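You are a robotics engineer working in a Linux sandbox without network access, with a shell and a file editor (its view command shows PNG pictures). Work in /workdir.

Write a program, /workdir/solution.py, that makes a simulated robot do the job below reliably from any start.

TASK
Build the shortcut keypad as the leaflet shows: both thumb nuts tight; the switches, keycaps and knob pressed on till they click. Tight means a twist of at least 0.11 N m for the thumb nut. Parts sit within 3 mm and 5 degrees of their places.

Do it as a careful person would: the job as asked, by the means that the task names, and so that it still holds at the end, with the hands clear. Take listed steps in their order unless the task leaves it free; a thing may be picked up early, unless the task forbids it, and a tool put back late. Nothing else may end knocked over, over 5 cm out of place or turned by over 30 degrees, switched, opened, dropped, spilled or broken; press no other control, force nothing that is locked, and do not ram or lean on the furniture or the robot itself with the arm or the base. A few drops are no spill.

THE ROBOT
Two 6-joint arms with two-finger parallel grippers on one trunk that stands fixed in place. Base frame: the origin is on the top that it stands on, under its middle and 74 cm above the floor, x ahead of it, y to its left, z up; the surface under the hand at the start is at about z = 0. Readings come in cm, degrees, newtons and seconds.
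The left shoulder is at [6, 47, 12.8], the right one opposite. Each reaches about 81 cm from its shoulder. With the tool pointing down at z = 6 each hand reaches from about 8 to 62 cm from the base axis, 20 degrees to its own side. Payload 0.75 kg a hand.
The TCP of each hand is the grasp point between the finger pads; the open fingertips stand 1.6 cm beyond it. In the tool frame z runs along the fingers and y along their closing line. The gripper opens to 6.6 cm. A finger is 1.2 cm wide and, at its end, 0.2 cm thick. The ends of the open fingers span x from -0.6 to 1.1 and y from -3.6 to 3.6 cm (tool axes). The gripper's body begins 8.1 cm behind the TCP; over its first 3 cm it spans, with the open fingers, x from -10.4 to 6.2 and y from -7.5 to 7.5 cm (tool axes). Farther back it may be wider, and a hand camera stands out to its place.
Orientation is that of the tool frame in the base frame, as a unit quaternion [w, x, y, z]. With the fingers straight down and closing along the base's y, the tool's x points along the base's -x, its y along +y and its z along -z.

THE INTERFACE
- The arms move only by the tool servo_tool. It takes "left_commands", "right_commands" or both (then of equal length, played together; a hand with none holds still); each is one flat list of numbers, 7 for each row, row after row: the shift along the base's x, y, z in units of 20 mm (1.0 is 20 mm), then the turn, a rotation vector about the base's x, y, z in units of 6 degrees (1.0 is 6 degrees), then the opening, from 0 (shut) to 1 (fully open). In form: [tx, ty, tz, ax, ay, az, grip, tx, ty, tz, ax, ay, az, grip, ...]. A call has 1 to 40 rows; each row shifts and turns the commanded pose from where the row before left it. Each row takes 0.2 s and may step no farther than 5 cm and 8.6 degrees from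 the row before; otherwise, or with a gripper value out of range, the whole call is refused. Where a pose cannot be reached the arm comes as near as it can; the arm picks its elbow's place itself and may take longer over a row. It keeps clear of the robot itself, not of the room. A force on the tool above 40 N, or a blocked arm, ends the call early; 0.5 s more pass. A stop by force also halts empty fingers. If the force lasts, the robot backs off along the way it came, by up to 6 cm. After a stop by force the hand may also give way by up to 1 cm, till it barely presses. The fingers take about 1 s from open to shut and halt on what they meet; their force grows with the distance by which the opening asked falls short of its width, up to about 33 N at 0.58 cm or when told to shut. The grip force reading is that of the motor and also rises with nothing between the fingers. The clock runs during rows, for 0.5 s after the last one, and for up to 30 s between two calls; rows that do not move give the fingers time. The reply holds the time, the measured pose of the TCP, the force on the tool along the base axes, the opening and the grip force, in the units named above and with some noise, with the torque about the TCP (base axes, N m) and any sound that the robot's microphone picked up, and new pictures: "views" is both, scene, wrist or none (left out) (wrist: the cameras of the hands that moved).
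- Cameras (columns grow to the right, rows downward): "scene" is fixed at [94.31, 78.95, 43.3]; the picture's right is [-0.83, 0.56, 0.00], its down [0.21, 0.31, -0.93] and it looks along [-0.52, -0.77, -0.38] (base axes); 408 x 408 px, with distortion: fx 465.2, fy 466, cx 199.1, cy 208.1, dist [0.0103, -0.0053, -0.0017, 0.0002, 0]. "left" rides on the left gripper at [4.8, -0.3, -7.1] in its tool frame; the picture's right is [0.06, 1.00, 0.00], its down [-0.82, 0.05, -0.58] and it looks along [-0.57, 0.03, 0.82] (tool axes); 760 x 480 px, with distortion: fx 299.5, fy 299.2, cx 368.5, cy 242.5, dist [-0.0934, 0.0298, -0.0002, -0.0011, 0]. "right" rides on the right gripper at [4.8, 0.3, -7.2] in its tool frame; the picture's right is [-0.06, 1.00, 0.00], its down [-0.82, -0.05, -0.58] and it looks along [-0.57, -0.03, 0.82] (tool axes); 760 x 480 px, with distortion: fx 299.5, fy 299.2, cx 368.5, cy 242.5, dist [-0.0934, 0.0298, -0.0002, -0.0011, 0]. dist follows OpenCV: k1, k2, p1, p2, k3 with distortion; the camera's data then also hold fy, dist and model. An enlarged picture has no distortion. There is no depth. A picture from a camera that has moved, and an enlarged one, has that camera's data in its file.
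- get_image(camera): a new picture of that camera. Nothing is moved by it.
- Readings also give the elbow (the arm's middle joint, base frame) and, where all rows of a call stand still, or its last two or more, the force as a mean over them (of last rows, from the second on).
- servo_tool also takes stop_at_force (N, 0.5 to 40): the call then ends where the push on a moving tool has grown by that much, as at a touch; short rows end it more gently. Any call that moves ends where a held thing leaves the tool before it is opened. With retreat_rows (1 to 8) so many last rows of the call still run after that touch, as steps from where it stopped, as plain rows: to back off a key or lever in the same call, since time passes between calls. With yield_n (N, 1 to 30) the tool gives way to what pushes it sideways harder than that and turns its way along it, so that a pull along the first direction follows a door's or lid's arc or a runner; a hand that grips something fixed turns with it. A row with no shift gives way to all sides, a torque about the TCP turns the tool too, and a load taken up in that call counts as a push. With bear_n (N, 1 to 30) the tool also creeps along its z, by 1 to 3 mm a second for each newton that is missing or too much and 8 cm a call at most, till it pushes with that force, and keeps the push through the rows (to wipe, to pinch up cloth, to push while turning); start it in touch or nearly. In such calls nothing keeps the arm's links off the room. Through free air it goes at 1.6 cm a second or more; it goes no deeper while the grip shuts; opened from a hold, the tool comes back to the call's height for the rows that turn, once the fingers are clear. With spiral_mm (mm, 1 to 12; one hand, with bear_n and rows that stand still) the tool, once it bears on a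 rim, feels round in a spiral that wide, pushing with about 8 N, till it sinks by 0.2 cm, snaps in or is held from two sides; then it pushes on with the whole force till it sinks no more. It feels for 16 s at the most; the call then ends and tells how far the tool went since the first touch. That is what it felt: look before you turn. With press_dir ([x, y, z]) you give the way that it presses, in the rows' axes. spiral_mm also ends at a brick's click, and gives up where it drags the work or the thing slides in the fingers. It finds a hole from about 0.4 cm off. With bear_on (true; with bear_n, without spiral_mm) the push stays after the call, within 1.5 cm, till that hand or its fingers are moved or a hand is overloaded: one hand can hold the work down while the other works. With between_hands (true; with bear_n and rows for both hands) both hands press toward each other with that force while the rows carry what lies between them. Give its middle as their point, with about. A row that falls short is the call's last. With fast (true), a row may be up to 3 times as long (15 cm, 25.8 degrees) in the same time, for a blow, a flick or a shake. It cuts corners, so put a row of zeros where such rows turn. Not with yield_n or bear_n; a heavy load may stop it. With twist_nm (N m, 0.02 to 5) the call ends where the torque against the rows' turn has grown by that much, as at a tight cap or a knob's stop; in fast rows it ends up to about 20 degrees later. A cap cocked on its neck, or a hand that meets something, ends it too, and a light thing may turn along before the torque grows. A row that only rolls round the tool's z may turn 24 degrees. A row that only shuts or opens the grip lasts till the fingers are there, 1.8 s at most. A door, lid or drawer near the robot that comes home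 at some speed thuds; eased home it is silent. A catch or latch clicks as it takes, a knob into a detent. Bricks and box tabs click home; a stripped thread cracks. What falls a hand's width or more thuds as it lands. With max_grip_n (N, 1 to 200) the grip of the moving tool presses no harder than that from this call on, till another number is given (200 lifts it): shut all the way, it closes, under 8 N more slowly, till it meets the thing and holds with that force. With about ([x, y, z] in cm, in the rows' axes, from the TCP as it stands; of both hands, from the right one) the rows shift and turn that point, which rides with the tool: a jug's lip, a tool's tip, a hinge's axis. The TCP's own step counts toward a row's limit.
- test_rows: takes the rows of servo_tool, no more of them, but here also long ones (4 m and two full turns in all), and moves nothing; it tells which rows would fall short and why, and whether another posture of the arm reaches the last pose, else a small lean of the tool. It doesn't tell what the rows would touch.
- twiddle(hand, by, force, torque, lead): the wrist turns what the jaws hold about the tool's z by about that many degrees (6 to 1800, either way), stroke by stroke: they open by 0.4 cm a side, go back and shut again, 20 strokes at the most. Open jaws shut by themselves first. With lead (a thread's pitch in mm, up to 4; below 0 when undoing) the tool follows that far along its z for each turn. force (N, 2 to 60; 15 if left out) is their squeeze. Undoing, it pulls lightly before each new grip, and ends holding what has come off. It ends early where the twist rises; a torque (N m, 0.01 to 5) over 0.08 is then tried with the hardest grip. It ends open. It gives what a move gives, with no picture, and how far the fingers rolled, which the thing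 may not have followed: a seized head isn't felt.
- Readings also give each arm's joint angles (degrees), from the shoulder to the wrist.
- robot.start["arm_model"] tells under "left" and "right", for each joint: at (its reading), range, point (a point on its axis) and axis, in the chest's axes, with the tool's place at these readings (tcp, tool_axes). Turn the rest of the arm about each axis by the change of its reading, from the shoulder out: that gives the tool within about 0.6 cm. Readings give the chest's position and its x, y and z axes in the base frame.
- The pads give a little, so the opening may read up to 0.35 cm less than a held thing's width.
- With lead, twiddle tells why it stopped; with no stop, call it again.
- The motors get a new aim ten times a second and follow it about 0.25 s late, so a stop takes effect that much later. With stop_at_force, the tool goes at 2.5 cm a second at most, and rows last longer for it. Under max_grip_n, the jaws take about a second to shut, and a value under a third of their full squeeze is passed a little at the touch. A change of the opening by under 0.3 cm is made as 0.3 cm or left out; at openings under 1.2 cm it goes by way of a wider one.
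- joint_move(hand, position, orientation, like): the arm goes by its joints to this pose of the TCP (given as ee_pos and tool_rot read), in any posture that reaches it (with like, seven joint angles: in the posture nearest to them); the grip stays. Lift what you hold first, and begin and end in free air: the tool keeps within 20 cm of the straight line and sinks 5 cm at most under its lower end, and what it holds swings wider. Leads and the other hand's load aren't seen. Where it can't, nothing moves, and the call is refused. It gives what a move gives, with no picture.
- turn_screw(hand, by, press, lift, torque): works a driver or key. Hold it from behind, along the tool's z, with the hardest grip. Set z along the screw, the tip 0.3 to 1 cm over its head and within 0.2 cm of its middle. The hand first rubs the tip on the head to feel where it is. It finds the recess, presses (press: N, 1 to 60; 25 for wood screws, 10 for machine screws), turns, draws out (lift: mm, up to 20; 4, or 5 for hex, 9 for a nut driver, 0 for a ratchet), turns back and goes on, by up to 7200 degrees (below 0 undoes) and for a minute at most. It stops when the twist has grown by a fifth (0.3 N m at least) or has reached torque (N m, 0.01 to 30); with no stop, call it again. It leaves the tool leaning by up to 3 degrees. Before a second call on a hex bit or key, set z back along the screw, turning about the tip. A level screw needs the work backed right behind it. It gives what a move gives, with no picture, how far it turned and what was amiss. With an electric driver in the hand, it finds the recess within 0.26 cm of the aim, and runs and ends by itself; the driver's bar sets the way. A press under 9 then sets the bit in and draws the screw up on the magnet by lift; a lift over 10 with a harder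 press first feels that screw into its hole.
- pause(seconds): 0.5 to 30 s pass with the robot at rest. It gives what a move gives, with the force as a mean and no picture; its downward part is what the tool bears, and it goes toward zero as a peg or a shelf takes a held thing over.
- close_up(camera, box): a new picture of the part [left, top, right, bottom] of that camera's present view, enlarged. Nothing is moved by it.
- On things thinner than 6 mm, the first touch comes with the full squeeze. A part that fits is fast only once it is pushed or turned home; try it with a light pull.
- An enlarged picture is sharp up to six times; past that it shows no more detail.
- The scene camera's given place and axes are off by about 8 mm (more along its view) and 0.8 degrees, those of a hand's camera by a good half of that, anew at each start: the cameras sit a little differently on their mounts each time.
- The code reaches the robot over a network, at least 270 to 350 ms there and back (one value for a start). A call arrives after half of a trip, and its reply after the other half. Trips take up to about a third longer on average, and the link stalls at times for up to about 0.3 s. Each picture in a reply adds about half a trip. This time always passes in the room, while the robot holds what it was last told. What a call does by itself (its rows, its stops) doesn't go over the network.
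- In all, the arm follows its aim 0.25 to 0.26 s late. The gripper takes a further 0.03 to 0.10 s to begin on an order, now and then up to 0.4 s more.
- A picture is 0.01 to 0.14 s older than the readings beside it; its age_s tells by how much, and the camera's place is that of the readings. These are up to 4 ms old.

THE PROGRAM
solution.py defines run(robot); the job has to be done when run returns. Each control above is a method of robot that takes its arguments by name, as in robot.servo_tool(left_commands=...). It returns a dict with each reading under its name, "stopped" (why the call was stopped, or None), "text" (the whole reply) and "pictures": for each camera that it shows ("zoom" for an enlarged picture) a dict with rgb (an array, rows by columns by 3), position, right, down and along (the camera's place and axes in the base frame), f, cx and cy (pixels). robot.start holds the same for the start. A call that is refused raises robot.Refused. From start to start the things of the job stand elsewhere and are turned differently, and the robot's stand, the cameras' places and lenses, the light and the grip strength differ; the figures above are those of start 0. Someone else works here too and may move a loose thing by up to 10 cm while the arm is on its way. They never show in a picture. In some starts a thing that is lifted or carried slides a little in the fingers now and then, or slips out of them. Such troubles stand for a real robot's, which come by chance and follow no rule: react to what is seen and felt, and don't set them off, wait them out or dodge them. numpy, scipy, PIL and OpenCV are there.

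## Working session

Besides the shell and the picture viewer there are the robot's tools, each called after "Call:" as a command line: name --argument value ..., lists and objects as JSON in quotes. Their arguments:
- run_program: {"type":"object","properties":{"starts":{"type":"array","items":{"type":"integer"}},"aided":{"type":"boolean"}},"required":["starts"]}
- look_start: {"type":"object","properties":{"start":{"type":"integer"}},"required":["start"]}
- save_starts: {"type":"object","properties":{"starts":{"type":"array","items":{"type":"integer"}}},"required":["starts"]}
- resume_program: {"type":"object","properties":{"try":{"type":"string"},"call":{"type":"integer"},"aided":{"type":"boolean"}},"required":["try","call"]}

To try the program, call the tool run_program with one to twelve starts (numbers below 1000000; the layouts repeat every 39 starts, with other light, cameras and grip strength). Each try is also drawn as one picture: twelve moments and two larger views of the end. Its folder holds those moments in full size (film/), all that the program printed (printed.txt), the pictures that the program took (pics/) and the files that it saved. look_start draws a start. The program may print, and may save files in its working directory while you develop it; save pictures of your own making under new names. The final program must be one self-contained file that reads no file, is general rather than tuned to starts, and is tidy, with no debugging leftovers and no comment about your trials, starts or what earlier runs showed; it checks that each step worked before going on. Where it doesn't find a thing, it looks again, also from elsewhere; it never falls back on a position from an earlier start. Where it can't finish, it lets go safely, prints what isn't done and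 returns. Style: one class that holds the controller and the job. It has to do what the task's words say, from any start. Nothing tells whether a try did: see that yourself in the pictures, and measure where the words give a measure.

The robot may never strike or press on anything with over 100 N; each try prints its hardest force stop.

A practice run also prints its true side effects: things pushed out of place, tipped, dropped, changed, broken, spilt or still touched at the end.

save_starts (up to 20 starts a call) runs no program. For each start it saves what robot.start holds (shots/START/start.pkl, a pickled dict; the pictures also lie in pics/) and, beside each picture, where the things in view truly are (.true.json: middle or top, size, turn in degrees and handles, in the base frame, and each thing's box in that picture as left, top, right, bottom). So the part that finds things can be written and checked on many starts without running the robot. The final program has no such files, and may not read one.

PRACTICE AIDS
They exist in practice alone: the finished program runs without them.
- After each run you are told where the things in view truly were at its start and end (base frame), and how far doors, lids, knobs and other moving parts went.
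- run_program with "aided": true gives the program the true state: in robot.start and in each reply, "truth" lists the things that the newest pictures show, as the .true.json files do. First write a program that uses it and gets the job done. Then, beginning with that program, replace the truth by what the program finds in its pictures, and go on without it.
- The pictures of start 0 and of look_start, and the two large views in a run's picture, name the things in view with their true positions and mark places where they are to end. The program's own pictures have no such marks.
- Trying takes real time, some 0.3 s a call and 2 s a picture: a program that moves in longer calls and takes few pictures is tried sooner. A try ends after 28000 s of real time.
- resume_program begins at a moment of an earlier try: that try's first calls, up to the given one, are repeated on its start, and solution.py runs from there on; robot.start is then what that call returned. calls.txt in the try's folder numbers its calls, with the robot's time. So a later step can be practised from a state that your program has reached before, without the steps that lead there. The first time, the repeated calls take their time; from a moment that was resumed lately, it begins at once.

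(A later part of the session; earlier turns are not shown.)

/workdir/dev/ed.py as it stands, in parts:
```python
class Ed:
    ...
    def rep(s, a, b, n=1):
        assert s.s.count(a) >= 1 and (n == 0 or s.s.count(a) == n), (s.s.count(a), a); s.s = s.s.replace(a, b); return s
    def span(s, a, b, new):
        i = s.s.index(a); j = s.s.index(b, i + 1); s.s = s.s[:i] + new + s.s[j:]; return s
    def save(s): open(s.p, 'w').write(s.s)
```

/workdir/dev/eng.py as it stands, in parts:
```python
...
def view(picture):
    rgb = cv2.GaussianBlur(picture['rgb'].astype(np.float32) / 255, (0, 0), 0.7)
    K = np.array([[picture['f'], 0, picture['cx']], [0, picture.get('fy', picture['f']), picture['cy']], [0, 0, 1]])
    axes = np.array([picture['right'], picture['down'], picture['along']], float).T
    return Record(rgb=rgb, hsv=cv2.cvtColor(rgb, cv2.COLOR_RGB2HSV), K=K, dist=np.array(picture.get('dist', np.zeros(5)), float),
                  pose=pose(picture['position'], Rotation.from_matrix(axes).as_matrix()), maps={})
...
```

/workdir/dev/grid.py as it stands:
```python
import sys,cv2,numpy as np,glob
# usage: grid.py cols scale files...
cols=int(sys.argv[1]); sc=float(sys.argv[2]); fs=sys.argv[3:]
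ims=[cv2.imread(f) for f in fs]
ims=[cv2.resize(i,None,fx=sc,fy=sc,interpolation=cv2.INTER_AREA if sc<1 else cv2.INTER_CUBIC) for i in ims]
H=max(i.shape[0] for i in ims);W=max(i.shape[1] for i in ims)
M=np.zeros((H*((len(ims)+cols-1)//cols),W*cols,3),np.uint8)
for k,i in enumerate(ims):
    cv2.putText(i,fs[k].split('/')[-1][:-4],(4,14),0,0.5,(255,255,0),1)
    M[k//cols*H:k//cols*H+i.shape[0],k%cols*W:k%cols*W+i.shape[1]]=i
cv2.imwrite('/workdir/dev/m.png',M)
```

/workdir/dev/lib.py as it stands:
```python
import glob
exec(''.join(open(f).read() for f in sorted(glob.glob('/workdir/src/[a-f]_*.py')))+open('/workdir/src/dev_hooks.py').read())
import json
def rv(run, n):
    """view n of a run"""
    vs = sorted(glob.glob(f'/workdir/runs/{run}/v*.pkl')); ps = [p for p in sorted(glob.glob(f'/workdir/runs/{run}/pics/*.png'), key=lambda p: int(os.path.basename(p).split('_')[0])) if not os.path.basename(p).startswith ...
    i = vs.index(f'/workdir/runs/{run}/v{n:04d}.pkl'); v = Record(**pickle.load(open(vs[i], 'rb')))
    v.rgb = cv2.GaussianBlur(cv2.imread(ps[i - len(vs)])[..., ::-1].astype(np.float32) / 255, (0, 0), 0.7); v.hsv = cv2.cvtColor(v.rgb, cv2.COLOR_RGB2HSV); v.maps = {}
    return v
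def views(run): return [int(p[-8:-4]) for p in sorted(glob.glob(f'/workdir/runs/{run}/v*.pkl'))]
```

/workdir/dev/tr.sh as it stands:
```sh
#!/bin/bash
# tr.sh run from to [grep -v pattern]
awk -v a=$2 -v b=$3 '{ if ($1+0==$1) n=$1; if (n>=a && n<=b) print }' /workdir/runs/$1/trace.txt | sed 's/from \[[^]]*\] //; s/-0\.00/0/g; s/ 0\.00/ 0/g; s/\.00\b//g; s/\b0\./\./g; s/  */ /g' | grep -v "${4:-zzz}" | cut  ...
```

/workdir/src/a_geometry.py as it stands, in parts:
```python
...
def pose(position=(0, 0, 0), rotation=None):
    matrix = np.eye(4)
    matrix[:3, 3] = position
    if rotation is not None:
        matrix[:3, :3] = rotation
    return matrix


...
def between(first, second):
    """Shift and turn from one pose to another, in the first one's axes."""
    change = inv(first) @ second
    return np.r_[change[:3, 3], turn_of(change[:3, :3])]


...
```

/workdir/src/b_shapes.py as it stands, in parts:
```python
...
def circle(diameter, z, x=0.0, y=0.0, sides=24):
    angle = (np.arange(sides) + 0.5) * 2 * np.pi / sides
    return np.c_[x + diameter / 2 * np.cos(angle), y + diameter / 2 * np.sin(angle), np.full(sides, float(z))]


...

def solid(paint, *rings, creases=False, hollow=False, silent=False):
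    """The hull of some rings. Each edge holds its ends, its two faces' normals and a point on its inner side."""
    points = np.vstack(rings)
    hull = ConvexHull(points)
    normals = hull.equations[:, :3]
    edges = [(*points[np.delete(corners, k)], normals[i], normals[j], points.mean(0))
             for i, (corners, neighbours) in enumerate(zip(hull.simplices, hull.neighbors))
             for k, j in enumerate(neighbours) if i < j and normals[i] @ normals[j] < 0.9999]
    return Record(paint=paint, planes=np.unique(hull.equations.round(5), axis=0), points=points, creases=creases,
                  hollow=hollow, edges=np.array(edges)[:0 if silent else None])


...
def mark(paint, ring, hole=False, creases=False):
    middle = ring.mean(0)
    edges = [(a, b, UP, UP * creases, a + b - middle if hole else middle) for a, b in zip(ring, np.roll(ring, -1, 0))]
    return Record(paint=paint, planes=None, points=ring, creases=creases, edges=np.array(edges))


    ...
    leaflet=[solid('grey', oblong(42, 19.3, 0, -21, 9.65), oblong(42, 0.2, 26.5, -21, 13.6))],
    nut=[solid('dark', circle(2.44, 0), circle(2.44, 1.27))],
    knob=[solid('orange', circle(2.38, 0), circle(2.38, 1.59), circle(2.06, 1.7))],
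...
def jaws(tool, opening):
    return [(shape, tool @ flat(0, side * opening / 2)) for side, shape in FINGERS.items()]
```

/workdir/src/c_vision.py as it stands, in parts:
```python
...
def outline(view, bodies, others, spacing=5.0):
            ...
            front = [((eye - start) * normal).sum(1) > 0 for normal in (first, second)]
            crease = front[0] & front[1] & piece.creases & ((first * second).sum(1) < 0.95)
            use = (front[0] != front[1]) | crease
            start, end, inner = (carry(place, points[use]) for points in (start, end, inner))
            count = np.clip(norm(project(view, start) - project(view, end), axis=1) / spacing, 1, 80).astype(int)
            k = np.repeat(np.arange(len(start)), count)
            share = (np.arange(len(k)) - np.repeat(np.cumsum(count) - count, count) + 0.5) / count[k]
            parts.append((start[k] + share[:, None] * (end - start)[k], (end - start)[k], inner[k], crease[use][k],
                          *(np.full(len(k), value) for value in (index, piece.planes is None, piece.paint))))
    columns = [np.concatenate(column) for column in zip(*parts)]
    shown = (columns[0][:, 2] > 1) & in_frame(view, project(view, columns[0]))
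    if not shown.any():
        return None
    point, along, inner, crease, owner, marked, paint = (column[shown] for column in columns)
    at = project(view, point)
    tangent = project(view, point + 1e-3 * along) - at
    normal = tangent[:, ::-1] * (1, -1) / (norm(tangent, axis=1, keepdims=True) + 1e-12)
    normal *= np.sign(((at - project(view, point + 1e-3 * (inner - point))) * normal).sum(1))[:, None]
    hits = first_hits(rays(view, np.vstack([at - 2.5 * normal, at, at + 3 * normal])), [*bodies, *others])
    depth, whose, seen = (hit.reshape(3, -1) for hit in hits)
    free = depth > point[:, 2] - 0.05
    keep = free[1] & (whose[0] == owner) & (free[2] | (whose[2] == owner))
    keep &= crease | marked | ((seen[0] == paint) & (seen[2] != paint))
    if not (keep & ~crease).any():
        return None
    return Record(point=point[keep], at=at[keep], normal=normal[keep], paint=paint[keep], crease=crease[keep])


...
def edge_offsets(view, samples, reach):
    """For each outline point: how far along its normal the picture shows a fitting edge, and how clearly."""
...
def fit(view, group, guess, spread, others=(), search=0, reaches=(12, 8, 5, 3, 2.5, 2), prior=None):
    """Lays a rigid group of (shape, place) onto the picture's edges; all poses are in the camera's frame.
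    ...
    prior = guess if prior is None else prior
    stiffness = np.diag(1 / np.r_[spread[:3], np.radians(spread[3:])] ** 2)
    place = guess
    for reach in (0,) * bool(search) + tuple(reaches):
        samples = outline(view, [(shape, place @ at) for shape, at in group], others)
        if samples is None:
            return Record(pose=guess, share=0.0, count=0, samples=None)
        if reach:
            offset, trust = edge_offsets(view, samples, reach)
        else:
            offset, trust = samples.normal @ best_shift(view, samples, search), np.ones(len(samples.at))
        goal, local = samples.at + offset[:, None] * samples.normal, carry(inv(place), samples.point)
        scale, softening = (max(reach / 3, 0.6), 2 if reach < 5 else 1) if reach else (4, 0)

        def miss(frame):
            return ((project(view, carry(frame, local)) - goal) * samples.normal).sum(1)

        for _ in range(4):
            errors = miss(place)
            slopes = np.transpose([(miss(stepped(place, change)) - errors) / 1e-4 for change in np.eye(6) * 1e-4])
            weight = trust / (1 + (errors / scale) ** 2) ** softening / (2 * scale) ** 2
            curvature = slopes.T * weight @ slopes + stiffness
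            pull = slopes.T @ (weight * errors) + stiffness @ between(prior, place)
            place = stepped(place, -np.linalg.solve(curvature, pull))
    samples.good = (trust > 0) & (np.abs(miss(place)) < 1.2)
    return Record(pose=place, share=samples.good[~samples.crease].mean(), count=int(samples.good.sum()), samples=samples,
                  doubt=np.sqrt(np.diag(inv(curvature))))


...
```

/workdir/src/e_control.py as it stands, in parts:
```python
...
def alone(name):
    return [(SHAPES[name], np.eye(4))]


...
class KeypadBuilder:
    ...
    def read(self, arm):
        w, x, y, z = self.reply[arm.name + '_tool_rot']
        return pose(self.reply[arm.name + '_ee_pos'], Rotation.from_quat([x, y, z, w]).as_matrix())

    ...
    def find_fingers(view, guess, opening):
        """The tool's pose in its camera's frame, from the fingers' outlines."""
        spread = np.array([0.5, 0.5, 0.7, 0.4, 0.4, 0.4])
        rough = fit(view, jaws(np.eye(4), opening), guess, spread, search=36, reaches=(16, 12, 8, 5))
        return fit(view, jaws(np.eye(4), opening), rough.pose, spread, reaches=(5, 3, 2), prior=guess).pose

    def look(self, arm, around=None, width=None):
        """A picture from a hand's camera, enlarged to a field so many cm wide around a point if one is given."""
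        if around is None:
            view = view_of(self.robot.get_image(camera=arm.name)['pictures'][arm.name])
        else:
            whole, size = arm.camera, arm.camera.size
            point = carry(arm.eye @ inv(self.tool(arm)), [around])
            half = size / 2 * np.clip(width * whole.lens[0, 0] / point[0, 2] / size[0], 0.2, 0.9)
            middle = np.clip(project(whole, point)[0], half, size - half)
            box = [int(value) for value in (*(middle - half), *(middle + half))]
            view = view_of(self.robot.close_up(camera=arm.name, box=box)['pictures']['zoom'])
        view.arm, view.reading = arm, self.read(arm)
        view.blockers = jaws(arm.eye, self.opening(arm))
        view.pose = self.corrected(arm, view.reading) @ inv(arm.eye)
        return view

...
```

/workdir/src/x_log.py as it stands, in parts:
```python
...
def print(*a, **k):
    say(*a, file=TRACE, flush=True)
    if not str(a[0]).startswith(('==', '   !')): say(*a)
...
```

```bash
cd /workdir/dev; cat > e31.py <<'E'
from ed import Ed
Ed('b_shapes.py').rep('''def solid(paint, *rings, creases=False, hollow=False, silent=False):
    """The hull of some rings. Each edge holds its ends, its two faces' normals and a point on its inner side."""
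''','''def solid(paint, *rings, creases=False, hollow=False, silent=False, rough=0.0):
    """The hull of some rings, from which the true surface departs by rough.

    Each edge holds its ends, its two faces' normals and a point on its inner side.
    """
''').rep("hollow=hollow, edges=","hollow=hollow, rough=rough, edges=").rep("points=ring, creases=creases, edges","points=ring, creases=creases, rough=0.0, edges").rep("circle(2.44, 0), circle(2.44, 1.27))]","circle(2.42, 0), circle(2.42, 1.29), rough=0.07)]").save()
Ed('c_vision.py').rep("(index, piece.planes is None, piece.paint))))","(index, piece.planes is None, piece.paint, piece.rough))))").rep("owner, marked, paint = (column","owner, marked, paint, rough = (column").rep('''    return Record(point=point[keep], at=at[keep], normal=normal[keep], paint=paint[keep], crease=crease[keep])
''','''    return Record(point=point[keep], at=at[keep], normal=normal[keep], paint=paint[keep], crease=crease[keep],
                  slop=(rough * view.lens[0, 0] / point[:, 2])[keep])
''').rep("offset, trust = edge_offsets(view, samples, reach)","offset, trust = edge_offsets(view, samples, reach + round(np.median(samples.slop)))").rep("(max(reach / 3, 0.6), 2 if","(max(reach / 3, 0.6) + samples.slop, 2 if").rep("np.abs(miss(place)) < 1.2)","np.abs(miss(place)) < 1.2 + samples.slop)").save()
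Ed('e_control.py').span('''        spread = np.array([0.5, 0.5, 0.7, 0.4, 0.4, 0.4])''','''    def look(''','''        spread, fingers, fits = np.array([0.5, 0.5, 0.7, 0.4, 0.4, 0.4]), jaws(np.eye(4), opening), []
        for farther in np.arange(-3, 4) * 0.06:
            start = pose(guess[:3, 3] * (1 + farther), guess[:3, :3])
            rough = fit(view, fingers, start, spread, search=36, reaches=(16, 12, 8, 5), prior=guess)
            fits.append(fit(view, fingers, rough.pose, spread, reaches=(5, 3, 2), prior=guess))
        return max(fits, key=lambda found: found.share).pose

''').save()
E
cat ed.py; python3 e31.py; sed -n '/def find_fingers/,/def look/p' ../src/e_control.py
cat > t32.py <<'E'
from lib import *
data=[]
for run in ['030_start0','030_start4','030_start13','030_start16','030_start35']:
    for n in views(run):
        d = pickle.load(open(f'/workdir/runs/{run}/v{n:04d}.pkl','rb'))
        fs=[f for f in d['fits'] if f[0]=='nut']
        if len(fs) in (1,2): data.append((run,n,fs[-1]))
import random; random.seed(1); data=random.sample(data,36)+[x for x in data if (x[0],x[1]) in (('030_start16',331),('030_start13',339))]
for run,n,f in data:
    v=rv(run,n); o=[]
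    r=fit(v,alone('nut'),f[1],np.array([.2,.2,.3,1,1,.01]),v.blockers[:2],0,(5,3,2.5,2))
    print(run[9:],n,'%.1f'%norm(f[1][:3,3]),'%.2f/%d'%(r.share,r.count),between(f[1],r.pose)[:3], end=' | ')
E
python3 t32.py
```

```text
class Ed:
    def __init__(s, name): s.p = '/workdir/src/' + name; s.s = open(s.p).read()
    def rep(s, a, b, n=1):
        assert s.s.count(a) >= 1 and (n == 0 or s.s.count(a) == n), (s.s.count(a), a); s.s = s.s.replace(a, b); return s
    def span(s, a, b, new):
        i = s.s.index(a); j = s.s.index(b, i + 1); s.s = s.s[:i] + new + s.s[j:]; return s
    def save(s): open(s.p, 'w').write(s.s)
    def find_fingers(view, guess, opening):
        """The tool's pose in its camera's frame, from the fingers' outlines."""
        spread, fingers, fits = np.array([0.5, 0.5, 0.7, 0.4, 0.4, 0.4]), jaws(np.eye(4), opening), []
        for farther in np.arange(-3, 4) * 0.06:
            start = pose(guess[:3, 3] * (1 + farther), guess[:3, :3])
            rough = fit(view, fingers, start, spread, search=36, reaches=(16, 12, 8, 5), prior=guess)
            fits.append(fit(view, fingers, rough.pose, spread, reaches=(5, 3, 2), prior=guess))
        return max(fits, key=lambda found: found.share).pose

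    def look(self, arm, around=None, width=None):
4 147 12.4 1.00/24 [-0.01 -0.02  0.03] | 16 138 14.3 1.00/24 [-0.   -0.    0.03] | 35 299 11.9 1.00/24 [-0.   -0.    0.09] | 35 153 9.7 1.00/35 [ 0.01 -0.01  0.02] | 16 448 10.9 1.00/26 [-0.02 -0.01  0.03] | 0 342 13.2 1.00/28 [-0.01  0.01 -0.  ] | 4 304 13.5 1.00/27 [-0.    0.02 -0.01] | 0 549 13.3 0.79/22 [0.01 0.02 0.02] | 13 434 15.2 1.00/24 [ 0.   -0.01  0.04] | 35 303 9.9 1.00/34 [-0.02  0.    0.05] | 13 396 10.8 0.96/26 [-0.02 -0.02 -0.01] | 13 413 13.1 1.00/24 [-0.   -0.02  0.04] | 16 372 15.5 1.00/24 [-0.    0.01  0.03] | 13 347 12.8 1.00/24 [-0.    0.01  0.03] | 4 278 10.7 0.79/27 [0.   0.01 0.08] | 0 371 9.5 1.00/34 [0.01 0.02 0.03] | 13 420 10.9 1.00/26 [-0.03 -0.    0.03] | 0 212 9.5 0.94/29 [ 0.02 -0.   -0.04] | 13 351 10.9 1.00/24 [0.01 0.01 0.  ] | 13 390 15.3 1.00/24 [-0.   -0.01  0.03] | 16 322 10.7 0.84/26 [ 0.01  0.   -0.  ] | 0 202 13.7 1.00/26 [ 0.   -0.01 -0.01] | 16 401 10.9 0.96/24 [-0.02 -0.    0.03] | 35 155 9.8 1.00/35 [-0.03 -0.    0.03] | 13 124 12.7 1.00/24 [ 0.01 -0.    0.01] | 4 294 10.3 1.00/20 [-0.01 -0.01 -0.  ] | 16 315 12.9 1.00/24 [ 0.02 -0.02  0.02] | 0 373 9.5 1.00/34 [0.   0.03 0.02] | 13 152 14.3 1.00/24 [-0.   -0.    0.01] | 16 442 12.9 1.00/24 [-0.    0.    0.05] | 0 210 9.5 0.97/30 [ 0.03  0.01 -0.06] | 16 374 12.9 1.00/24 [0.03 0.01 0.05] | 16 129 10.8 1.00/26 [-0.03  0.    0.01] | 0 204 11.0 1.00/28 [ 0.   -0.01 -0.03] | 35 144 12.0 1.00/24 [ 0.   -0.    0.08] | 4 288 14.9 0.85/22 [ 0.02 -0.02 -0.  ] | 13 339 14.5 0.81/21 [-0.   -0.01 -0.03] | 16 331 14.9 0.88/23 [ 0.01  0.03 -0.01] | 
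```

```bash
cd /workdir; grep -n "^== state" runs/030_start0/trace.txt | awk '{print $3,$5}' | tr '\n' ';'; W=170 dev/tr.sh 030_start0 66 125 "level\|fit board\|fit tray"
```

```text
14 weight;64 board;134 plate;197 nut;342 nut;549 switch;591 switch;622 switch;653 switch;682 red;722 yellow;758 green;799 blue;839 knob;920 t; 66 161.7 spot_part view board [49.45 -19.07 1.32] 22 -> [50.26 -18.90 1.32 0 0 102.71]
 66 161.7 choose_grasp right board [50.26 -18.90 1.32 0 0 102.71] ([43.26 4.56 5.50 0 0 86.86],[35.27 5 5.50 0 0 86.86]) -> [-.98 0 .81 0 -25 180]
 66 161.7 pick right board [50.26 -18.90 1.32 0 0 102.71] [-.98 0 .81 0 -25 180]
 67 167.7 > mv r [50.48 -19.85 7.13 24.39 5.50 -77.29] err [.03 -.07 -.02 -.10 -.01 .15] F [6.9, 1.9, .1] sp 7.7
 69 170.8 > mv r [50.04 -19.89 4.13 24.19 6.32 -75.36] err [-.14 .01 -.02 .06 -.14 -.06] F [.6, .3, -2.1] sp 8.5
 71 173.6 > st r [49.98 -19.89 3.53 24.13 6.53 -74.87] True (.1 .8 .8 -.3) F [-1.4, -.6, -.4] sp 8.6
 72 175.7 > st r [49.98 -19.89 2.13 24.13 6.53 -74.87] True (-.4 -.1 .2 .1) F [-6.8, -2.9, -2.1] sp 8.8
 73 177.7 clasp board 4.23 F [-.4, -.3, -.1]
 74 180.2 > mv r [49.98 -19.89 6.63 24.13 6.53 -74.87] err [.08 .05 .21 0 -.15 -.03] F [-5.4, -2.1, -1.5] sp 8.0 load z 6
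 75 180.2 . held board True share .98 n 181 moved [.03 -.03 .01 .51 -.14 .38] at [49.83 -18.84 6.01 -.27 .64 105.30] true [50.3, -19.1, 6.8] 103.0 0 d [-.47 .26]
 76 184.7 > mv r [43.15 3.54 6.33 24.97 -2.24 -93.16] err [0 -.08 -.33 -.25 .33 .14] F [2.7, 3.6, -.5] sp 2.4 load z 5.17
 77 184.7 . held board True share .97 n 179 moved [.01 .01 .03 .44 -.02 .03] at [43.24 4.49 5.20 -.20 .77 87.02] true [43.7, 3.8, 5.4] 86.0 2 d [-.46 .69]
 77 184.7 . fit case+jaws [39.19 4.82 .50 1.16 .54 86.70] share .99 n 126 true [39.8, 4.1, 1.6] 86.0 0 d [-.61 .72]
 78 187.4 > mv r [43.13 3.45 4.30 24.92 -2.73 -93.25] err [-.03 .08 -.41 -.14 .01 .16] F [8.0, 10.3, -.2] sp 3.0 load z 3.09
 79 187.4 . held board True share .88 n 162 moved [.04 0 .01 .04 .17 -.04] at [43.20 4.61 3.10 -.30 .06 86.82] true [43.7, 3.8, 3.8] 86.0 1 d [-.50 .81]
 79 187.4 . fit case+jaws [39.21 4.81 .01 .12 .01 87.16] share 1 n 147 true [39.8, 4.1, 1.6] 86.0 0 d [-.59 .71]
 80 192.6 > mv r [35.13 3.92 4.29 25.11 -2.56 -92.74] err [-.19 -.04 -.01 -.23 .09 .01] F [.1, -.4, -.9] sp 1.5 load z 3.48
 81 192.6 . held board True share .85 n 159 moved [.06 -.02 .03 -.28 .06 .03] at [35.06 5.01 3.52 -.30 -.19 87.20] true [35.7, 4.1, 4.0] 85.0 1 d [-.64 .91]
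 81 192.6 . fit case+jaws [39.17 5.07 .13 .28 .02 87.50] share .93 n 131 true [39.8, 4.1, 1.6] 86.0 0 d [-.63 .97]
 82 197.2 > mv r [39.08 3.79 5.35 25.18 -2.23 -92.66] err [.06 .03 -.09 .04 -.14 -.18] F [5.2, 8.3, .5] sp 5.0 load z 4.52
 83 197.2 . held board True share .96 n 177 moved [-.11 .02 -.05 .06 -.29 0] at [39.23 4.84 4.46 .33 -.09 87.16] true [39.8, 4.1, 5.2] 85.0 0 d [-.57 .74]
 83 197.2 lower_on right [0 0 0 0 0 0] 8.60
 89 210.6 > st r [39.10 3.91 4.41 24.89 -2.28 -92.64] True (-.6 -1.6 -2.0 -.1) (1.0 .9 -.3 -.1) (.3 2.2 .4 .1) (-.0 1.0 .4 .2) (.9 -.5 .6 -.1) (.8 -.1 -.6 -.1) F [2.6, 3.
 90 212.7 > mv r [39.10 3.91 3.36 24.89 -2.28 -92.64] err [.09 .03 .68 .33 -.40 -.25] F [1.5, -.1, 11.4] sp 5.2 load z 3.23
 91 214.9 > mv r [39.10 3.91 5.01 24.89 -2.28 -92.64] err [.02 -.04 -.08 .15 -.06 -.25] F [2.0, 2.3, -2.6] sp 4.9 load z 4.12
 92 214.9 . held board True share .95 n 175 moved [-.01 0 -.01 -.14 -.26 .01] at [39.21 4.89 4.11 .40 -.22 87.09] true [39.7, 4.1, 4.9] 85.0 0 d [-.49 .79]
 95 221.7 > st r [39.11 3.91 4.43 24.64 -2.14 -92.68] True (-1.7 -.4 -.9 -.0) (-1.6 -.0 .8 .2) (-.4 .2 1.0 -.1) F [-2.3, -4.1, -2.2] sp 4.9
 96 224.0 > mv r [39.11 3.91 3.38 24.64 -2.14 -92.68] err [.08 .06 .64 .17 -.22 .09] F [-.4, -1.7, 9.8] sp 5.1 load z 3.20
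 97 226.2 > mv r [39.11 3.91 5.03 24.64 -2.14 -92.68] err [.03 .04 -.13 .09 -.14 .12] F [-.5, -.7, -2.7] sp 4.8 load z 4.07
 98 226.2 . held board True share .94 n 173 moved [0 0 .01 -.11 -.34 -.02] at [39.22 4.96 4.08 .43 -.26 87.42] true [39.7, 4.1, 4.8] 86.0 0 d [-.48 .86]
 101 233.1 > st r [39.05 4.04 4.43 24.30 -2.01 -92.67] True (1.1 -.4 1.0 -.1) (.6 -.5 .7 .0) (-.1 -.5 -.1 -.1) F [-.6, -3.3, -2.2] sp 4.7
 102 235.4 > mv r [39.05 4.04 3.38 24.30 -2.01 -92.67] err [.12 .12 .64 .67 -.28 -.17] F [2.2, 1.7, 10.3] sp 4.9 load z 3.21
 103 237.5 > mv r [39.05 4.04 5.03 24.30 -2.01 -92.67] err [.02 .07 .21 .16 .08 -.24] F [3.2, 5.6, .5] sp 4.6 load z 4.42
 104 237.5 . held board True share .92 n 169 moved [-.01 0 0 -.08 .09 -.04] at [39.15 5.11 4.41 .07 .01 87.06] true [39.7, 4.4, 5.2] 86.0 0 d [-.55 .71]
 105 240.2 > st r [39.17 3.81 4.43 24.39 -1.92 -92.65] True (.2 .4 .4 -.1) F [-2.1, -1.8, -1.7] sp 4.8
 106 242.4 > mv r [39.17 3.81 3.38 24.39 -1.92 -92.65] err [.16 .17 .60 .67 .01 -.03] F [2.3, 2.7, 9.6] sp 5.0 load z 3.16
 107 244.6 > mv r [39.17 3.81 5.03 24.39 -1.92 -92.65] err [-.08 -.12 -.25 -.25 .24 .12] F [-3.8, -6.3, -3.3] sp 4.7 load z 3.95
 108 244.6 . held board True share .95 n 175 moved [.01 0 .01 .05 .10 -.06] at [39.17 4.69 3.96 -.35 .29 87.40] true [39.7, 4.0, 4.7] 86.0 1 d [-.53 .69]
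 111 251.5 > st r [38.98 3.92 4.42 24.49 -1.95 -92.58] True (.3 -.2 2.3 -.1) (-.8 -.0 -.4 -.0) (.1 .3 -.5 .1) F [-4.4, -6.5, -3.0] sp 4.9
 112 253.8 > mv r [38.98 3.92 3.37 24.49 -1.95 -92.58] err [.08 .24 .64 .55 -.27 -.01] F [2.1, 2.4, 10.9] sp 5.1 load z 3.20
 113 256.0 > mv r [38.98 3.92 5.02 24.49 -1.95 -92.58] err [.11 .09 -.08 .24 -.08 -.12] F [6.0, 8.2, -.1] sp 4.8 load z 4.13
 114 256.0 . held board True share .94 n 173 moved [-.01 0 -.01 -.22 .15 -.04] at [39.17 5.01 4.12 .08 -.29 87.17] true [39.7, 4.3, 4.9] 85.0 0 d [-.53 .71]
 120 269.1 > st r [39.25 3.92 4.42 24.65 -1.74 -92.59] True (-1.6 -.3 -2.1 .1) (.4 -.5 .8 .2) (.9 .6 1.3 .1) (1.2 1.1 1.2 -.0) (-.5 1.0 -.5 -.2) (-.1 .6 -.5 -.1) F [5.8, 
 121 271.4 > mv r [39.25 3.92 3.37 24.65 -1.74 -92.59] err [.06 .16 .61 .65 -.45 .12] F [1.2, .5, 9.6] sp 4.9 load z 3.17
 122 273.4 > mv r [39.25 3.92 5.02 24.65 -1.74 -92.59] err [.04 .02 .27 .17 .05 .08] F [-5.2, -4.9, -2.8] sp 4.6 load z 4.47
 123 273.4 . held board True share .97 n 179 moved [.01 0 .02 .05 .12 -.06] at [39.37 4.95 4.49 .05 .10 87.35] true [39.9, 4.2, 5.3] 86.0 0 d [-.53 .75]
```

```bash
cd /workdir; W=200 dev/tr.sh 030_start0 846 920 "level\|fit tray\|> mv l .* F .* load z [45]\|held" | cut -c1-170 | head -50
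```

```text
 846 1692.4 . fit knob [57.75 40.80 .46 -.03 .04 99.98] share .93 n 28 true [57.7, 41.0, 1.3] 100.0 0 d [.05 -.20]
 847 1692.4 . fit knob [57.75 40.81 .52 .12 .18 99.98] share .80 n 135 true [57.7, 41.0, 1.3] 100.0 0 d [.05 -.19]
 848 1695.9 > st l [57.81 40.49 2.47 0 0 -80.02] True (-.6 -.2 -.8 .2) F [-4.6, 1.0, -1.5] sp 6.2
 849 1697.4 clasp knob 2.29 F [-7.9, .8, .4]
 852 1705.1 > mv l [36.99 23.15 7.90 -.15 -.05 -82.45] err [.10 -.17 .48 -.44 -.28 .11] F [2.4, -2.5, 1.1] sp 7.4 load z 6.47
 853 1705.1 . fit case+plate+jaws [37.48 18.31 -.08 -.13 .48 97.23] share .95 n 112 true [37.6, 18.7, 1.6] 99.0 0 d [-.12 -.39]
 855 1708.0 . fit case+plate+jaws [37.45 18.36 0 -.16 0 96.92] share 1 n 114 true [37.6, 18.7, 1.6] 99.0 0 d [-.15 -.34]
 855 1708.0 lower_on left [5.08 0 0 0 0 0]
 861 1721.3 > st l [36.90 23.12 5.77 -.12 .20 -82.92] True (.7 .2 .4 -.0) (-.3 -1.4 .6 .1) (-.1 -.8 .6 -.0) (1.0 1.0 .7 -.0) (.2 1.5 -.8 -.0) (.4 -.1 -.3 -.0) F [.2, .2, 
 862 1723.3 > mv l [36.90 23.12 4.97 -.12 .20 -82.92] err [.06 -.10 .38 -.26 -.21 .24] F [1.0, -1.7, 17.2] sp 5.2 load z 3.38
 864 1725.4 . fit case+plate+jaws [37.57 18.27 .01 -.18 -.02 96.94] share .96 n 127 true [37.6, 18.7, 1.6] 99.0 0 d [-.03 -.43]
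 867 1732.3 > st l [37.03 22.99 5.69 -.24 .29 -82.89] True (.7 .7 -.9 .1) (.7 -.2 .6 -.0) (-.6 -.1 -.8 .1) F [2.3, -2.3, -1.1] sp 5.9
 868 1734.3 > mv l [37.03 22.99 4.89 -.24 .29 -82.89] err [-.01 -.02 .51 -.06 -.21 -.03] F [-4.3, 2.3, 16.0] sp 5.4 load z 3.51
 870 1736.4 . fit case+plate+jaws [37.50 18.29 0 .17 .03 96.92] share .96 n 112 true [37.6, 18.7, 1.6] 99.0 0 d [-.10 -.41]
 874 1745.4 > st l [36.89 23.05 5.67 -.39 .44 -82.91] True (-.7 .7 .5 .1) (1.3 -.8 .8 -.0) (-.2 -.6 -.1 -.0) (-.3 .1 1.3 -.2) F [.7, -2.0, .1] sp 5.7
 875 1747.5 > mv l [36.89 23.05 4.87 -.39 .44 -82.91] err [.03 -.08 .47 -.20 .01 -.17] F [.6, -1.6, 18.6] sp 5.2 load z 3.47
 877 1749.5 . fit case+plate+jaws [37.52 18.34 -.02 .01 .02 96.93] share .97 n 123 true [37.6, 18.7, 1.6] 99.0 0 d [-.08 -.36]
 880 1756.3 > st l [37.06 22.91 5.65 -.49 .54 -82.90] True (-.1 .9 .2 -.2) (-.4 -1.6 .4 -.2) (.5 -.0 .4 -.0) F [3.0, -1.6, -1.0] sp 5.9
 881 1758.4 > mv l [37.06 22.91 4.85 -.49 .54 -82.90] err [0 -.02 .44 -.27 -.13 -.18] F [-1.1, -1.7, 16.9] sp 5.4 load z 3.43
 883 1760.4 . fit case+plate+jaws [37.55 18.39 -.01 -.15 -.01 96.96] share 1 n 118 true [37.6, 18.6, 1.6] 99.0 0 d [-.05 -.21]
 885 1765.2 > st l [36.89 23.02 5.61 -.68 .57 -82.87] True (-.6 .2 -1.2 -.1) (-.0 .3 -.1 -.1) F [1.1, .5, -.4] sp 5.7
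 886 1767.2 > mv l [36.89 23.02 4.81 -.68 .57 -82.87] err [.10 -.10 .43 -.15 -.25 -.04] F [.6, 1.0, 15.9] sp 5.1 load z 3.42
 888 1769.3 . fit case+plate+jaws [37.51 18.41 -.01 .04 .02 96.85] share 1 n 119 true [37.6, 18.6, 1.6] 99.0 0 d [-.09 -.19]
 889 1772.1 > st l [37.13 23.03 5.57 -.91 .63 -82.98] True (.1 -.1 .5 .1) F [2.0, -1.7, -.2] sp 6.0
 890 1774.3 > mv l [37.13 23.03 4.77 -.91 .63 -82.98] err [.06 -.05 .56 -.14 -.34 .08] F [-1.4, 1.1, 18.9] sp 5.4 load z 3.56
 892 1776.3 . fit case+plate+jaws [37.53 18.34 .01 .07 .02 96.80] share .95 n 110 true [37.7, 18.6, 1.6] 99.0 0 d [-.17 -.26]
 893 1779.1 > st l [36.98 22.83 5.57 -1.02 .68 -83.04] True (-.4 .3 -.4 .1) F [.4, .0, -1.0] sp 5.7
 894 1781.1 > mv l [36.98 22.83 4.77 -1.02 .68 -83.04] err [.08 -.07 .49 -.10 -.24 .13] F [-.9, .8, 15.8] sp 5.2 load z 3.49
 896 1783.2 . fit case+plate+jaws [37.54 18.38 0 -.05 .01 96.84] share 1 n 118 true [37.7, 18.6, 1.6] 99.0 0 d [-.16 -.22]
 897 1786.0 > st l [37.09 23.12 5.57 -1.20 .70 -83] True (-.0 -.5 1.1 .2) F [2.8, -1.4, .3] sp 5.9
 898 1788.0 > mv l [37.09 23.12 4.77 -1.20 .70 -83] err [-.06 -.13 .41 -.13 -.21 .25] F [-1.8, -.2, 14.1] sp 5.4 load z 3.41
 900 1790.2 . fit case+plate+jaws [37.52 18.41 .02 -.07 -.01 96.92] share .98 n 114 true [37.6, 18.7, 1.6] 99.0 0 d [-.08 -.29]
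 901 1792.9 > st l [36.89 23.24 5.56 -1.33 .69 -82.92] True (-.1 .2 -.0 .2) F [-1.6, 2.5, -2.4] sp 5.6
 902 1795.1 > mv l [36.89 23.24 4.76 -1.33 .69 -82.92] err [.09 -.18 .15 -.09 -.22 .18] F [-1.1, -.6, 10.6] sp 5.1 load z 3.14
 903 1797.2 > mv l [36.89 23.24 4.36 -1.33 .69 -82.92] err [.09 -.18 .54 -.17 -.30 .18] F [-1.7, -1.3, 19.5] sp 4.8 load z 3.13
 904 1799.3 > mv l [36.89 23.24 4.06 -1.33 .69 -82.92] err [.09 -.18 .83 -.39 -.57 .20] F [-2.7, .4, 22.6] sp 4.6 load z 3.12
 905 1801.6 > mv l [36.89 23.24 3.76 -1.33 .69 -82.92] err [.10 -.18 1.12 -.56 -.59 -.12] F [-6.1, 3.2, 25.2] sp 4.4 load z 3.11
 905 1801.6 release left 2.50
 907 1805.7 > mv l [36.94 23.23 6.40 -1.29 .64 -83.23] err [-.02 -.02 -.03 -.09 .07 0] F [2.9, -1.4, -.4] sp 6.3
 907 1805.7 press_with_tips left view 5.08 [-.33 0 1.95 0 0 180]
 909 1809.4 > mv l [36.95 23.13 7.40 0 0 -83.08] err [-.06 .02 .08 .08 -.04 .15] F [1.5, -.4, -1.6] sp 7.0
 910 1809.4 . fit case+plate+jaws [37.58 18.37 .01 .13 .03 96.97] share .77 n 74 true [37.7, 18.7, 1.6] 99.0 0 d [-.12 -.33]
 912 1815.7 > st l [37.01 23.07 6.70 0 0 -83.03] True (-.4 1.0 .2 .1) (-.7 .3 -.8 -.1) F [.0, .8, -1.4] sp 6.6
 913 1818.1 > mv l [37.01 23.07 5.60 0 0 -83.03] err [.08 -.13 .25 -.05 -.07 -.06] F [.4, -1.8, 10.7] sp 5.8
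 914 1820.1 > mv l [37.01 23.07 5.35 0 0 -83.03] err [.10 -.14 .49 -.20 -.25 -.22] F [.1, -1.2, 14.3] sp 5.6
 ! 915 servo_tool 1822.2 None {'heard': 'snap'}
 915 1822.2 > mv l [37.01 23.07 5.10 0 0 -83.03] err [.08 -.13 .67 -.43 -.35 -.05] F [-2.0, -.2, 17.6] sp 5.5
 916 1824.5 > mv l [37.01 23.07 8.40 0 0 -83.03] err [-.01 0 .04 -.14 -.17 -.38] F [-.1, .1, .1] sp 7.7
 917 1826.7 > mv l [37 23.07 9.94 -.14 -.17 -83.41] err [-.04 -.01 -.02 -.07 -.09 0] F [.2, -.6, -1.7] sp 8.8
 918 1826.7 . fit case+plate+jaws [37.64 18.40 -.01 .08 .02 97.09] share .99 n 72 true [37.7, 18.7, 1.6] 99.0 0 d [-.06 -.30]
```

```bash
cd /workdir; W=200 dev/tr.sh 030_start0 850 902 "level\|> " | sed 's/share//' | cut -c1-170; python3 dev/grid.py 2 1.0 runs/030_start0/v0855.jpg runs/030_start0/v0900.jpg
```

```text
 851 1699.8 . held knob True  .66 n 107 moved [.04 0 0 .37 -.09 0] at [57.79 40.86 4.73 .18 .40 99.82] true [57.8, 41.0, 5.5] 100.0 0 d [-.01 -.14]
 853 1705.1 . held knob True  .74 n 32 moved [-.02 .02 -.05 -.15 .06 0] at [37.04 23.28 6.42 -.47 -.44 97.50] true [37.0, 23.5, 7.3] 98.0 1 d [.04 -.22]
 853 1705.1 . fit case+plate+jaws [37.48 18.31 -.08 -.13 .48 97.23]  .95 n 112 true [37.6, 18.7, 1.6] 99.0 0 d [-.12 -.39]
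 855 1708.0 . held knob True  .79 n 33 moved [-.01 0 -.01 -.10 .01 0] at [36.89 23.28 4.52 -.04 .07 97.22] true [36.9, 23.5, 5.3] 98.0 0 d [-.01 -.22]
 855 1708.0 . fit case+plate+jaws [37.45 18.36 0 -.16 0 96.92]  1 n 114 true [37.6, 18.7, 1.6] 99.0 0 d [-.15 -.34]
 855 1708.0 lower_on left [5.08 0 0 0 0 0]
 864 1725.4 . held knob True  .70 n 31 moved [.04 0 .08 -.10 -.11 0] at [36.89 23.51 4.57 0 -.30 96.91] true [36.8, 23.7, 5.3] 98.0 4 d [.09 -.19]
 864 1725.4 . fit case+plate+jaws [37.57 18.27 .01 -.18 -.02 96.94]  .96 n 127 true [37.6, 18.7, 1.6] 99.0 0 d [-.03 -.43]
 870 1736.4 . held knob True  .70 n 31 moved [.03 0 .02 -.16 -.13 0] at [37.07 23.41 4.40 .13 .05 96.90] true [37.1, 23.6, 5.1] 98.0 4 d [-.03 -.19]
 870 1736.4 . fit case+plate+jaws [37.50 18.29 0 .17 .03 96.92]  .96 n 112 true [37.6, 18.7, 1.6] 99.0 0 d [-.10 -.41]
 877 1749.5 . held knob True  .67 n 30 moved [0 0 .02 -.12 -.09 0] at [36.77 23.49 4.39 .22 -.07 96.74] true [36.7, 23.6, 5.1] 98.0 6 d [.07 -.11]
 877 1749.5 . fit case+plate+jaws [37.52 18.34 -.02 .01 .02 96.93]  .97 n 123 true [37.6, 18.7, 1.6] 99.0 0 d [-.08 -.36]
 883 1760.4 . held knob True  .71 n 35 moved [.05 0 .03 -.05 -.19 0] at [36.96 23.28 4.49 .09 -.14 96.91] true [36.9, 23.4, 5.2] 98.0 11 d [.06 -.12]
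 883 1760.4 . fit case+plate+jaws [37.55 18.39 -.01 -.15 -.01 96.96]  1 n 118 true [37.6, 18.6, 1.6] 99.0 0 d [-.05 -.21]
 888 1769.3 . held knob True  .70 n 33 moved [.03 0 .05 -.08 -.22 0] at [36.78 23.42 4.42 .06 -.15 96.76] true [36.8, 23.5, 5.1] 98.0 12 d [-.02 -.08]
 888 1769.3 . fit case+plate+jaws [37.51 18.41 -.01 .04 .02 96.85]  1 n 119 true [37.6, 18.6, 1.6] 99.0 0 d [-.09 -.19]
 892 1776.3 . held knob True  .64 n 30 moved [0 0 0 -.06 -.11 0] at [36.96 23.53 4.39 .17 .03 96.75] true [37.0, 23.6, 5.0] 98.0 12 d [-.04 -.07]
 892 1776.3 . fit case+plate+jaws [37.53 18.34 .01 .07 .02 96.80]  .95 n 110 true [37.7, 18.6, 1.6] 99.0 0 d [-.17 -.26]
 896 1783.2 . held knob True  .70 n 33 moved [.01 0 0 -.05 -.18 0] at [36.92 23.29 4.36 .07 -.10 96.92] true [36.9, 23.4, 5.0] 98.0 14 d [.02 -.11]
 896 1783.2 . fit case+plate+jaws [37.54 18.38 0 -.05 .01 96.84]  1 n 118 true [37.7, 18.6, 1.6] 99.0 0 d [-.16 -.22]
 900 1790.2 . held knob True  .66 n 31 moved [0 0 0 -.01 -.13 0] at [36.99 23.43 4.45 .07 -.12 97.01] true [37.0, 23.5, 5.1] 98.0 14 d [-.01 -.07]
 900 1790.2 . fit case+plate+jaws [37.52 18.41 .02 -.07 -.01 96.92]  .98 n 114 true [37.6, 18.7, 1.6] 99.0 0 d [-.08 -.29]
```

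View /workdir/dev/m.png

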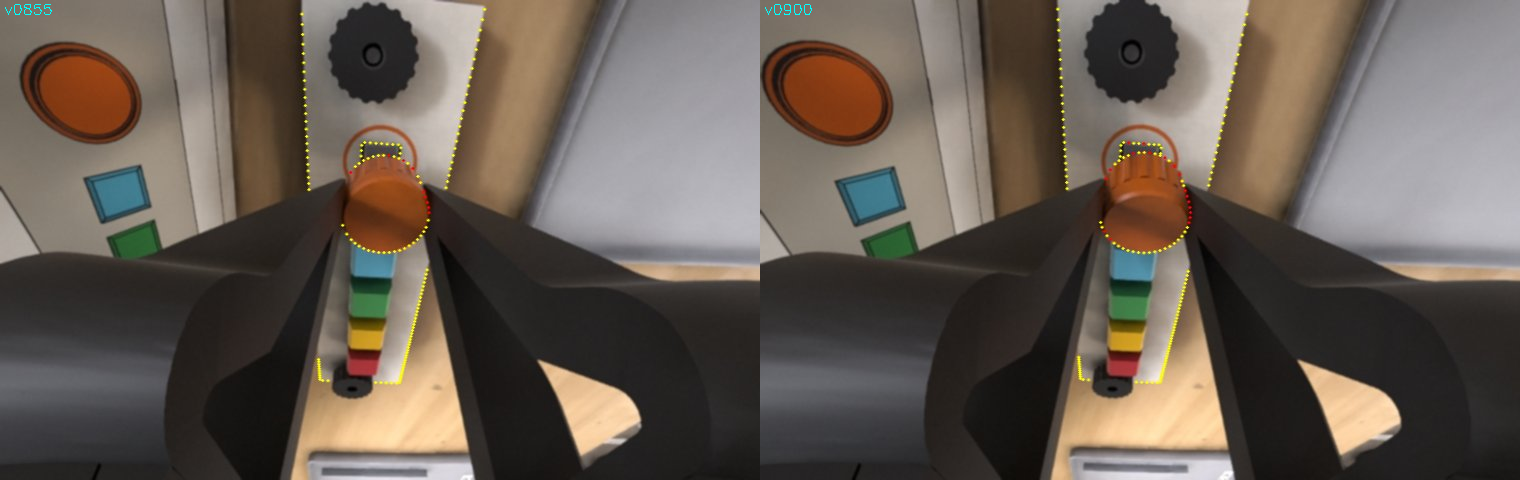

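```bash
cd /workdir/dev; cat > t33.py <<'E'
from lib import *
ims=[]
for run,n in [('030_start0',851),('030_start0',855),('030_start0',877),('030_start0',900)]:
    v=rv(run,n)
    if n!=851: im=v.rgb[130:270,290:480]; im=cv2.resize(im,None,fx=4,fy=4,interpolation=cv2.INTER_CUBIC)[:480]
    else: im=v.rgb
    ims.append(cv2.resize(im,(570,360)))
cv2.imwrite('m.png',(np.clip(np.vstack([np.hstack(ims[:2]),np.hstack(ims[2:])])[...,::-1],0,1)*255).astype(np.uint8))
E
python3 t33.py
```

```text
(no output)
```

View /workdir/dev/m.png

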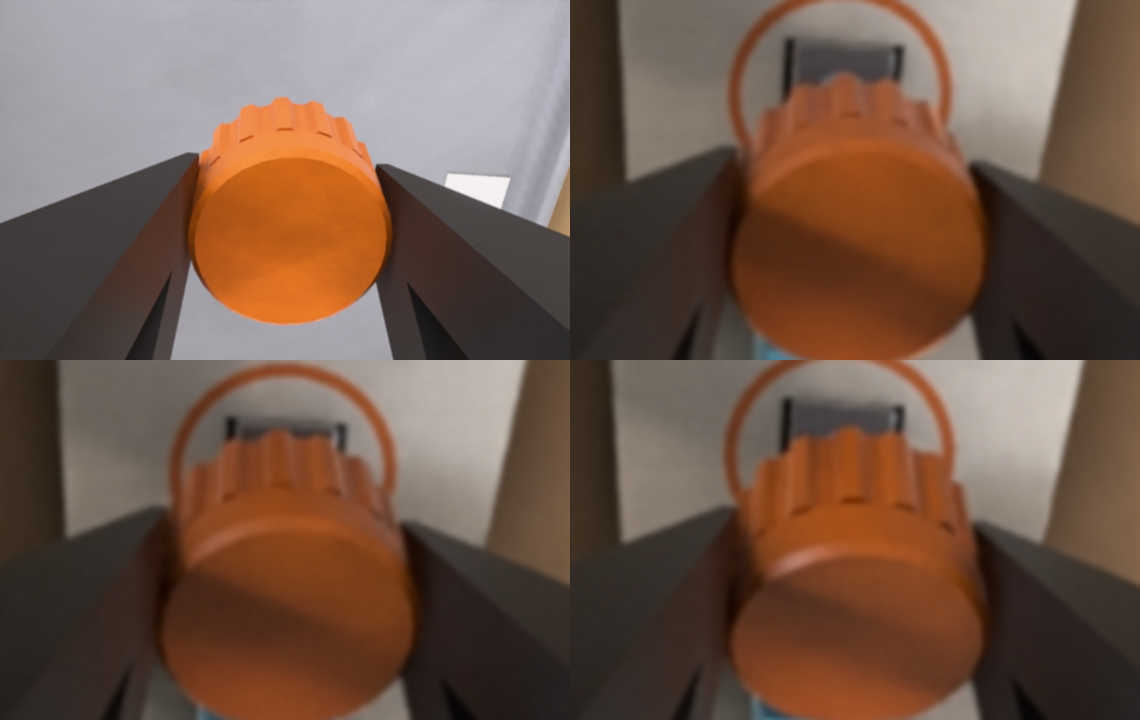

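```bash
cd /workdir/dev; cat > t34.py <<'E'
import glob,re,numpy as np,sys
rows=[]
for p in sorted(sum([glob.glob(f'/workdir/runs/{r}*/trace.txt') for r in sys.argv[1:]],[])):
    L=open(p).read().split('\n'); step=None; lo=False; k=0
    for i,l in enumerate(L):
        if l.startswith('== state'): step=l.split()[4] if len(l.split())>4 else None
        if 'lower_on' in l: lo=True; k=0
        if 'release' in l or 'recover' in l: lo=False
        if lo and '> st' in l and '> mv' in L[i+1]:
            m=re.search(r'> mv (\w) \[(.*?)\] err \[(.*?)\] F \[(.*?)\].*load z (\S+)',L[i+1])
            g=np.array(m[2].split(),float); e=np.array(m[3].split(),float); F=np.array(m[4].split(','),float)
            s=re.findall(r'\((.*?)\)',l); s=np.array(s[-1].split(),float)/10 if s else np.zeros(4)
            r=g[:2]-(6,47 if m[1]=='l' else -47); d=np.linalg.norm(r); r/=d; t=np.array([-r[1],r[0]])
            rows.append((p.split('/')[-2],step,k,d,s[:2]@r,s[:2]@t,e[:2]@r,e[:2]@t,e[2],F[2],float(m[5]))); k+=1
lim=dict(board=2.88,plate=2.88,nut=3.08,switch=2.16,knob=3.28)
for name in ('board','plate','nut','switch','cap','knob'):
    for ok in (True,False):
        R=[r for r in rows if (r[1]==name or name=='cap' and r[1] in('red','yellow','green','blue')) and (r[-1]<lim.get(name,3.23))==ok]
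        if R:
            A=np.array([r[2:] for r in R]); print(name,ok,len(R),'first',int((A[:,0]==0).sum()),'mean',A[:,2:].mean(0).round(2),'sd',A[:,2:].std(0).round(2))
E
python3 t34.py 029 030
```

```text
board True 8 first 5 mean [-0.    0.01  0.02 -0.01 -0.    3.06  2.55] sd [0.02 0.03 0.1  0.03 0.16 0.79 0.17]
board False 8 first 3 mean [ 2.00e-02  1.00e-02  1.80e-01 -0.00e+00  6.20e-01  1.06e+01  3.18e+00] sd [0.04 0.04 0.07 0.05 0.03 1.12 0.03]
plate True 6 first 5 mean [ 0.01  0.01  0.02 -0.02  0.02  3.38  2.57] sd [0.03 0.03 0.03 0.02 0.04 0.28 0.04]
plate False 10 first 2 mean [ 0.02 -0.01  0.14 -0.    0.53  9.29  3.09] sd [0.03 0.02 0.13 0.05 0.1  3.19 0.1 ]
nut True 12 first 8 mean [-0.000e+00  1.000e-02 -1.000e-02 -0.000e+00  3.100e-01  1.027e+01
  2.910e+00] sd [0.04 0.02 0.06 0.06 0.15 2.57 0.15]
nut False 6 first 4 mean [ 1.000e-02 -1.000e-02  1.200e-01 -9.000e-02  6.200e-01  1.332e+01
  3.220e+00] sd [0.02 0.02 0.06 0.05 0.07 1.49 0.07]
switch True 15 first 8 mean [ 0.01 -0.01  0.01  0.01  0.16  8.17  1.96] sd [0.03 0.02 0.05 0.04 0.09 3.53 0.09]
switch False 13 first 8 mean [-1.000e-02  0.000e+00  7.000e-02 -0.000e+00  4.000e-01  1.265e+01
  2.200e+00] sd [0.02 0.03 0.05 0.06 0.04 2.92 0.04]
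cap True 16 first 15 mean [ 0.02 -0.    0.04 -0.    0.26 11.21  3.11] sd [0.03 0.02 0.06 0.03 0.03 3.17 0.03]
cap False 2 first 1 mean [-0.    0.    0.02 -0.02  0.66 16.35  3.5 ] sd [0.01 0.   0.03 0.05 0.19 3.35 0.19]
knob True 3 first 1 mean [ 0.01  0.02  0.05 -0.02  0.09  6.27  3.09] sd [0.03 0.01 0.09 0.05 0.04 3.17 0.04]
knob False 9 first 2 mean [-1.000e-02  0.000e+00  8.000e-02 -3.000e-02  4.700e-01  1.636e+01
  3.460e+00] sd [0.03 0.03 0.05 0.04 0.05 1.66 0.05]
```

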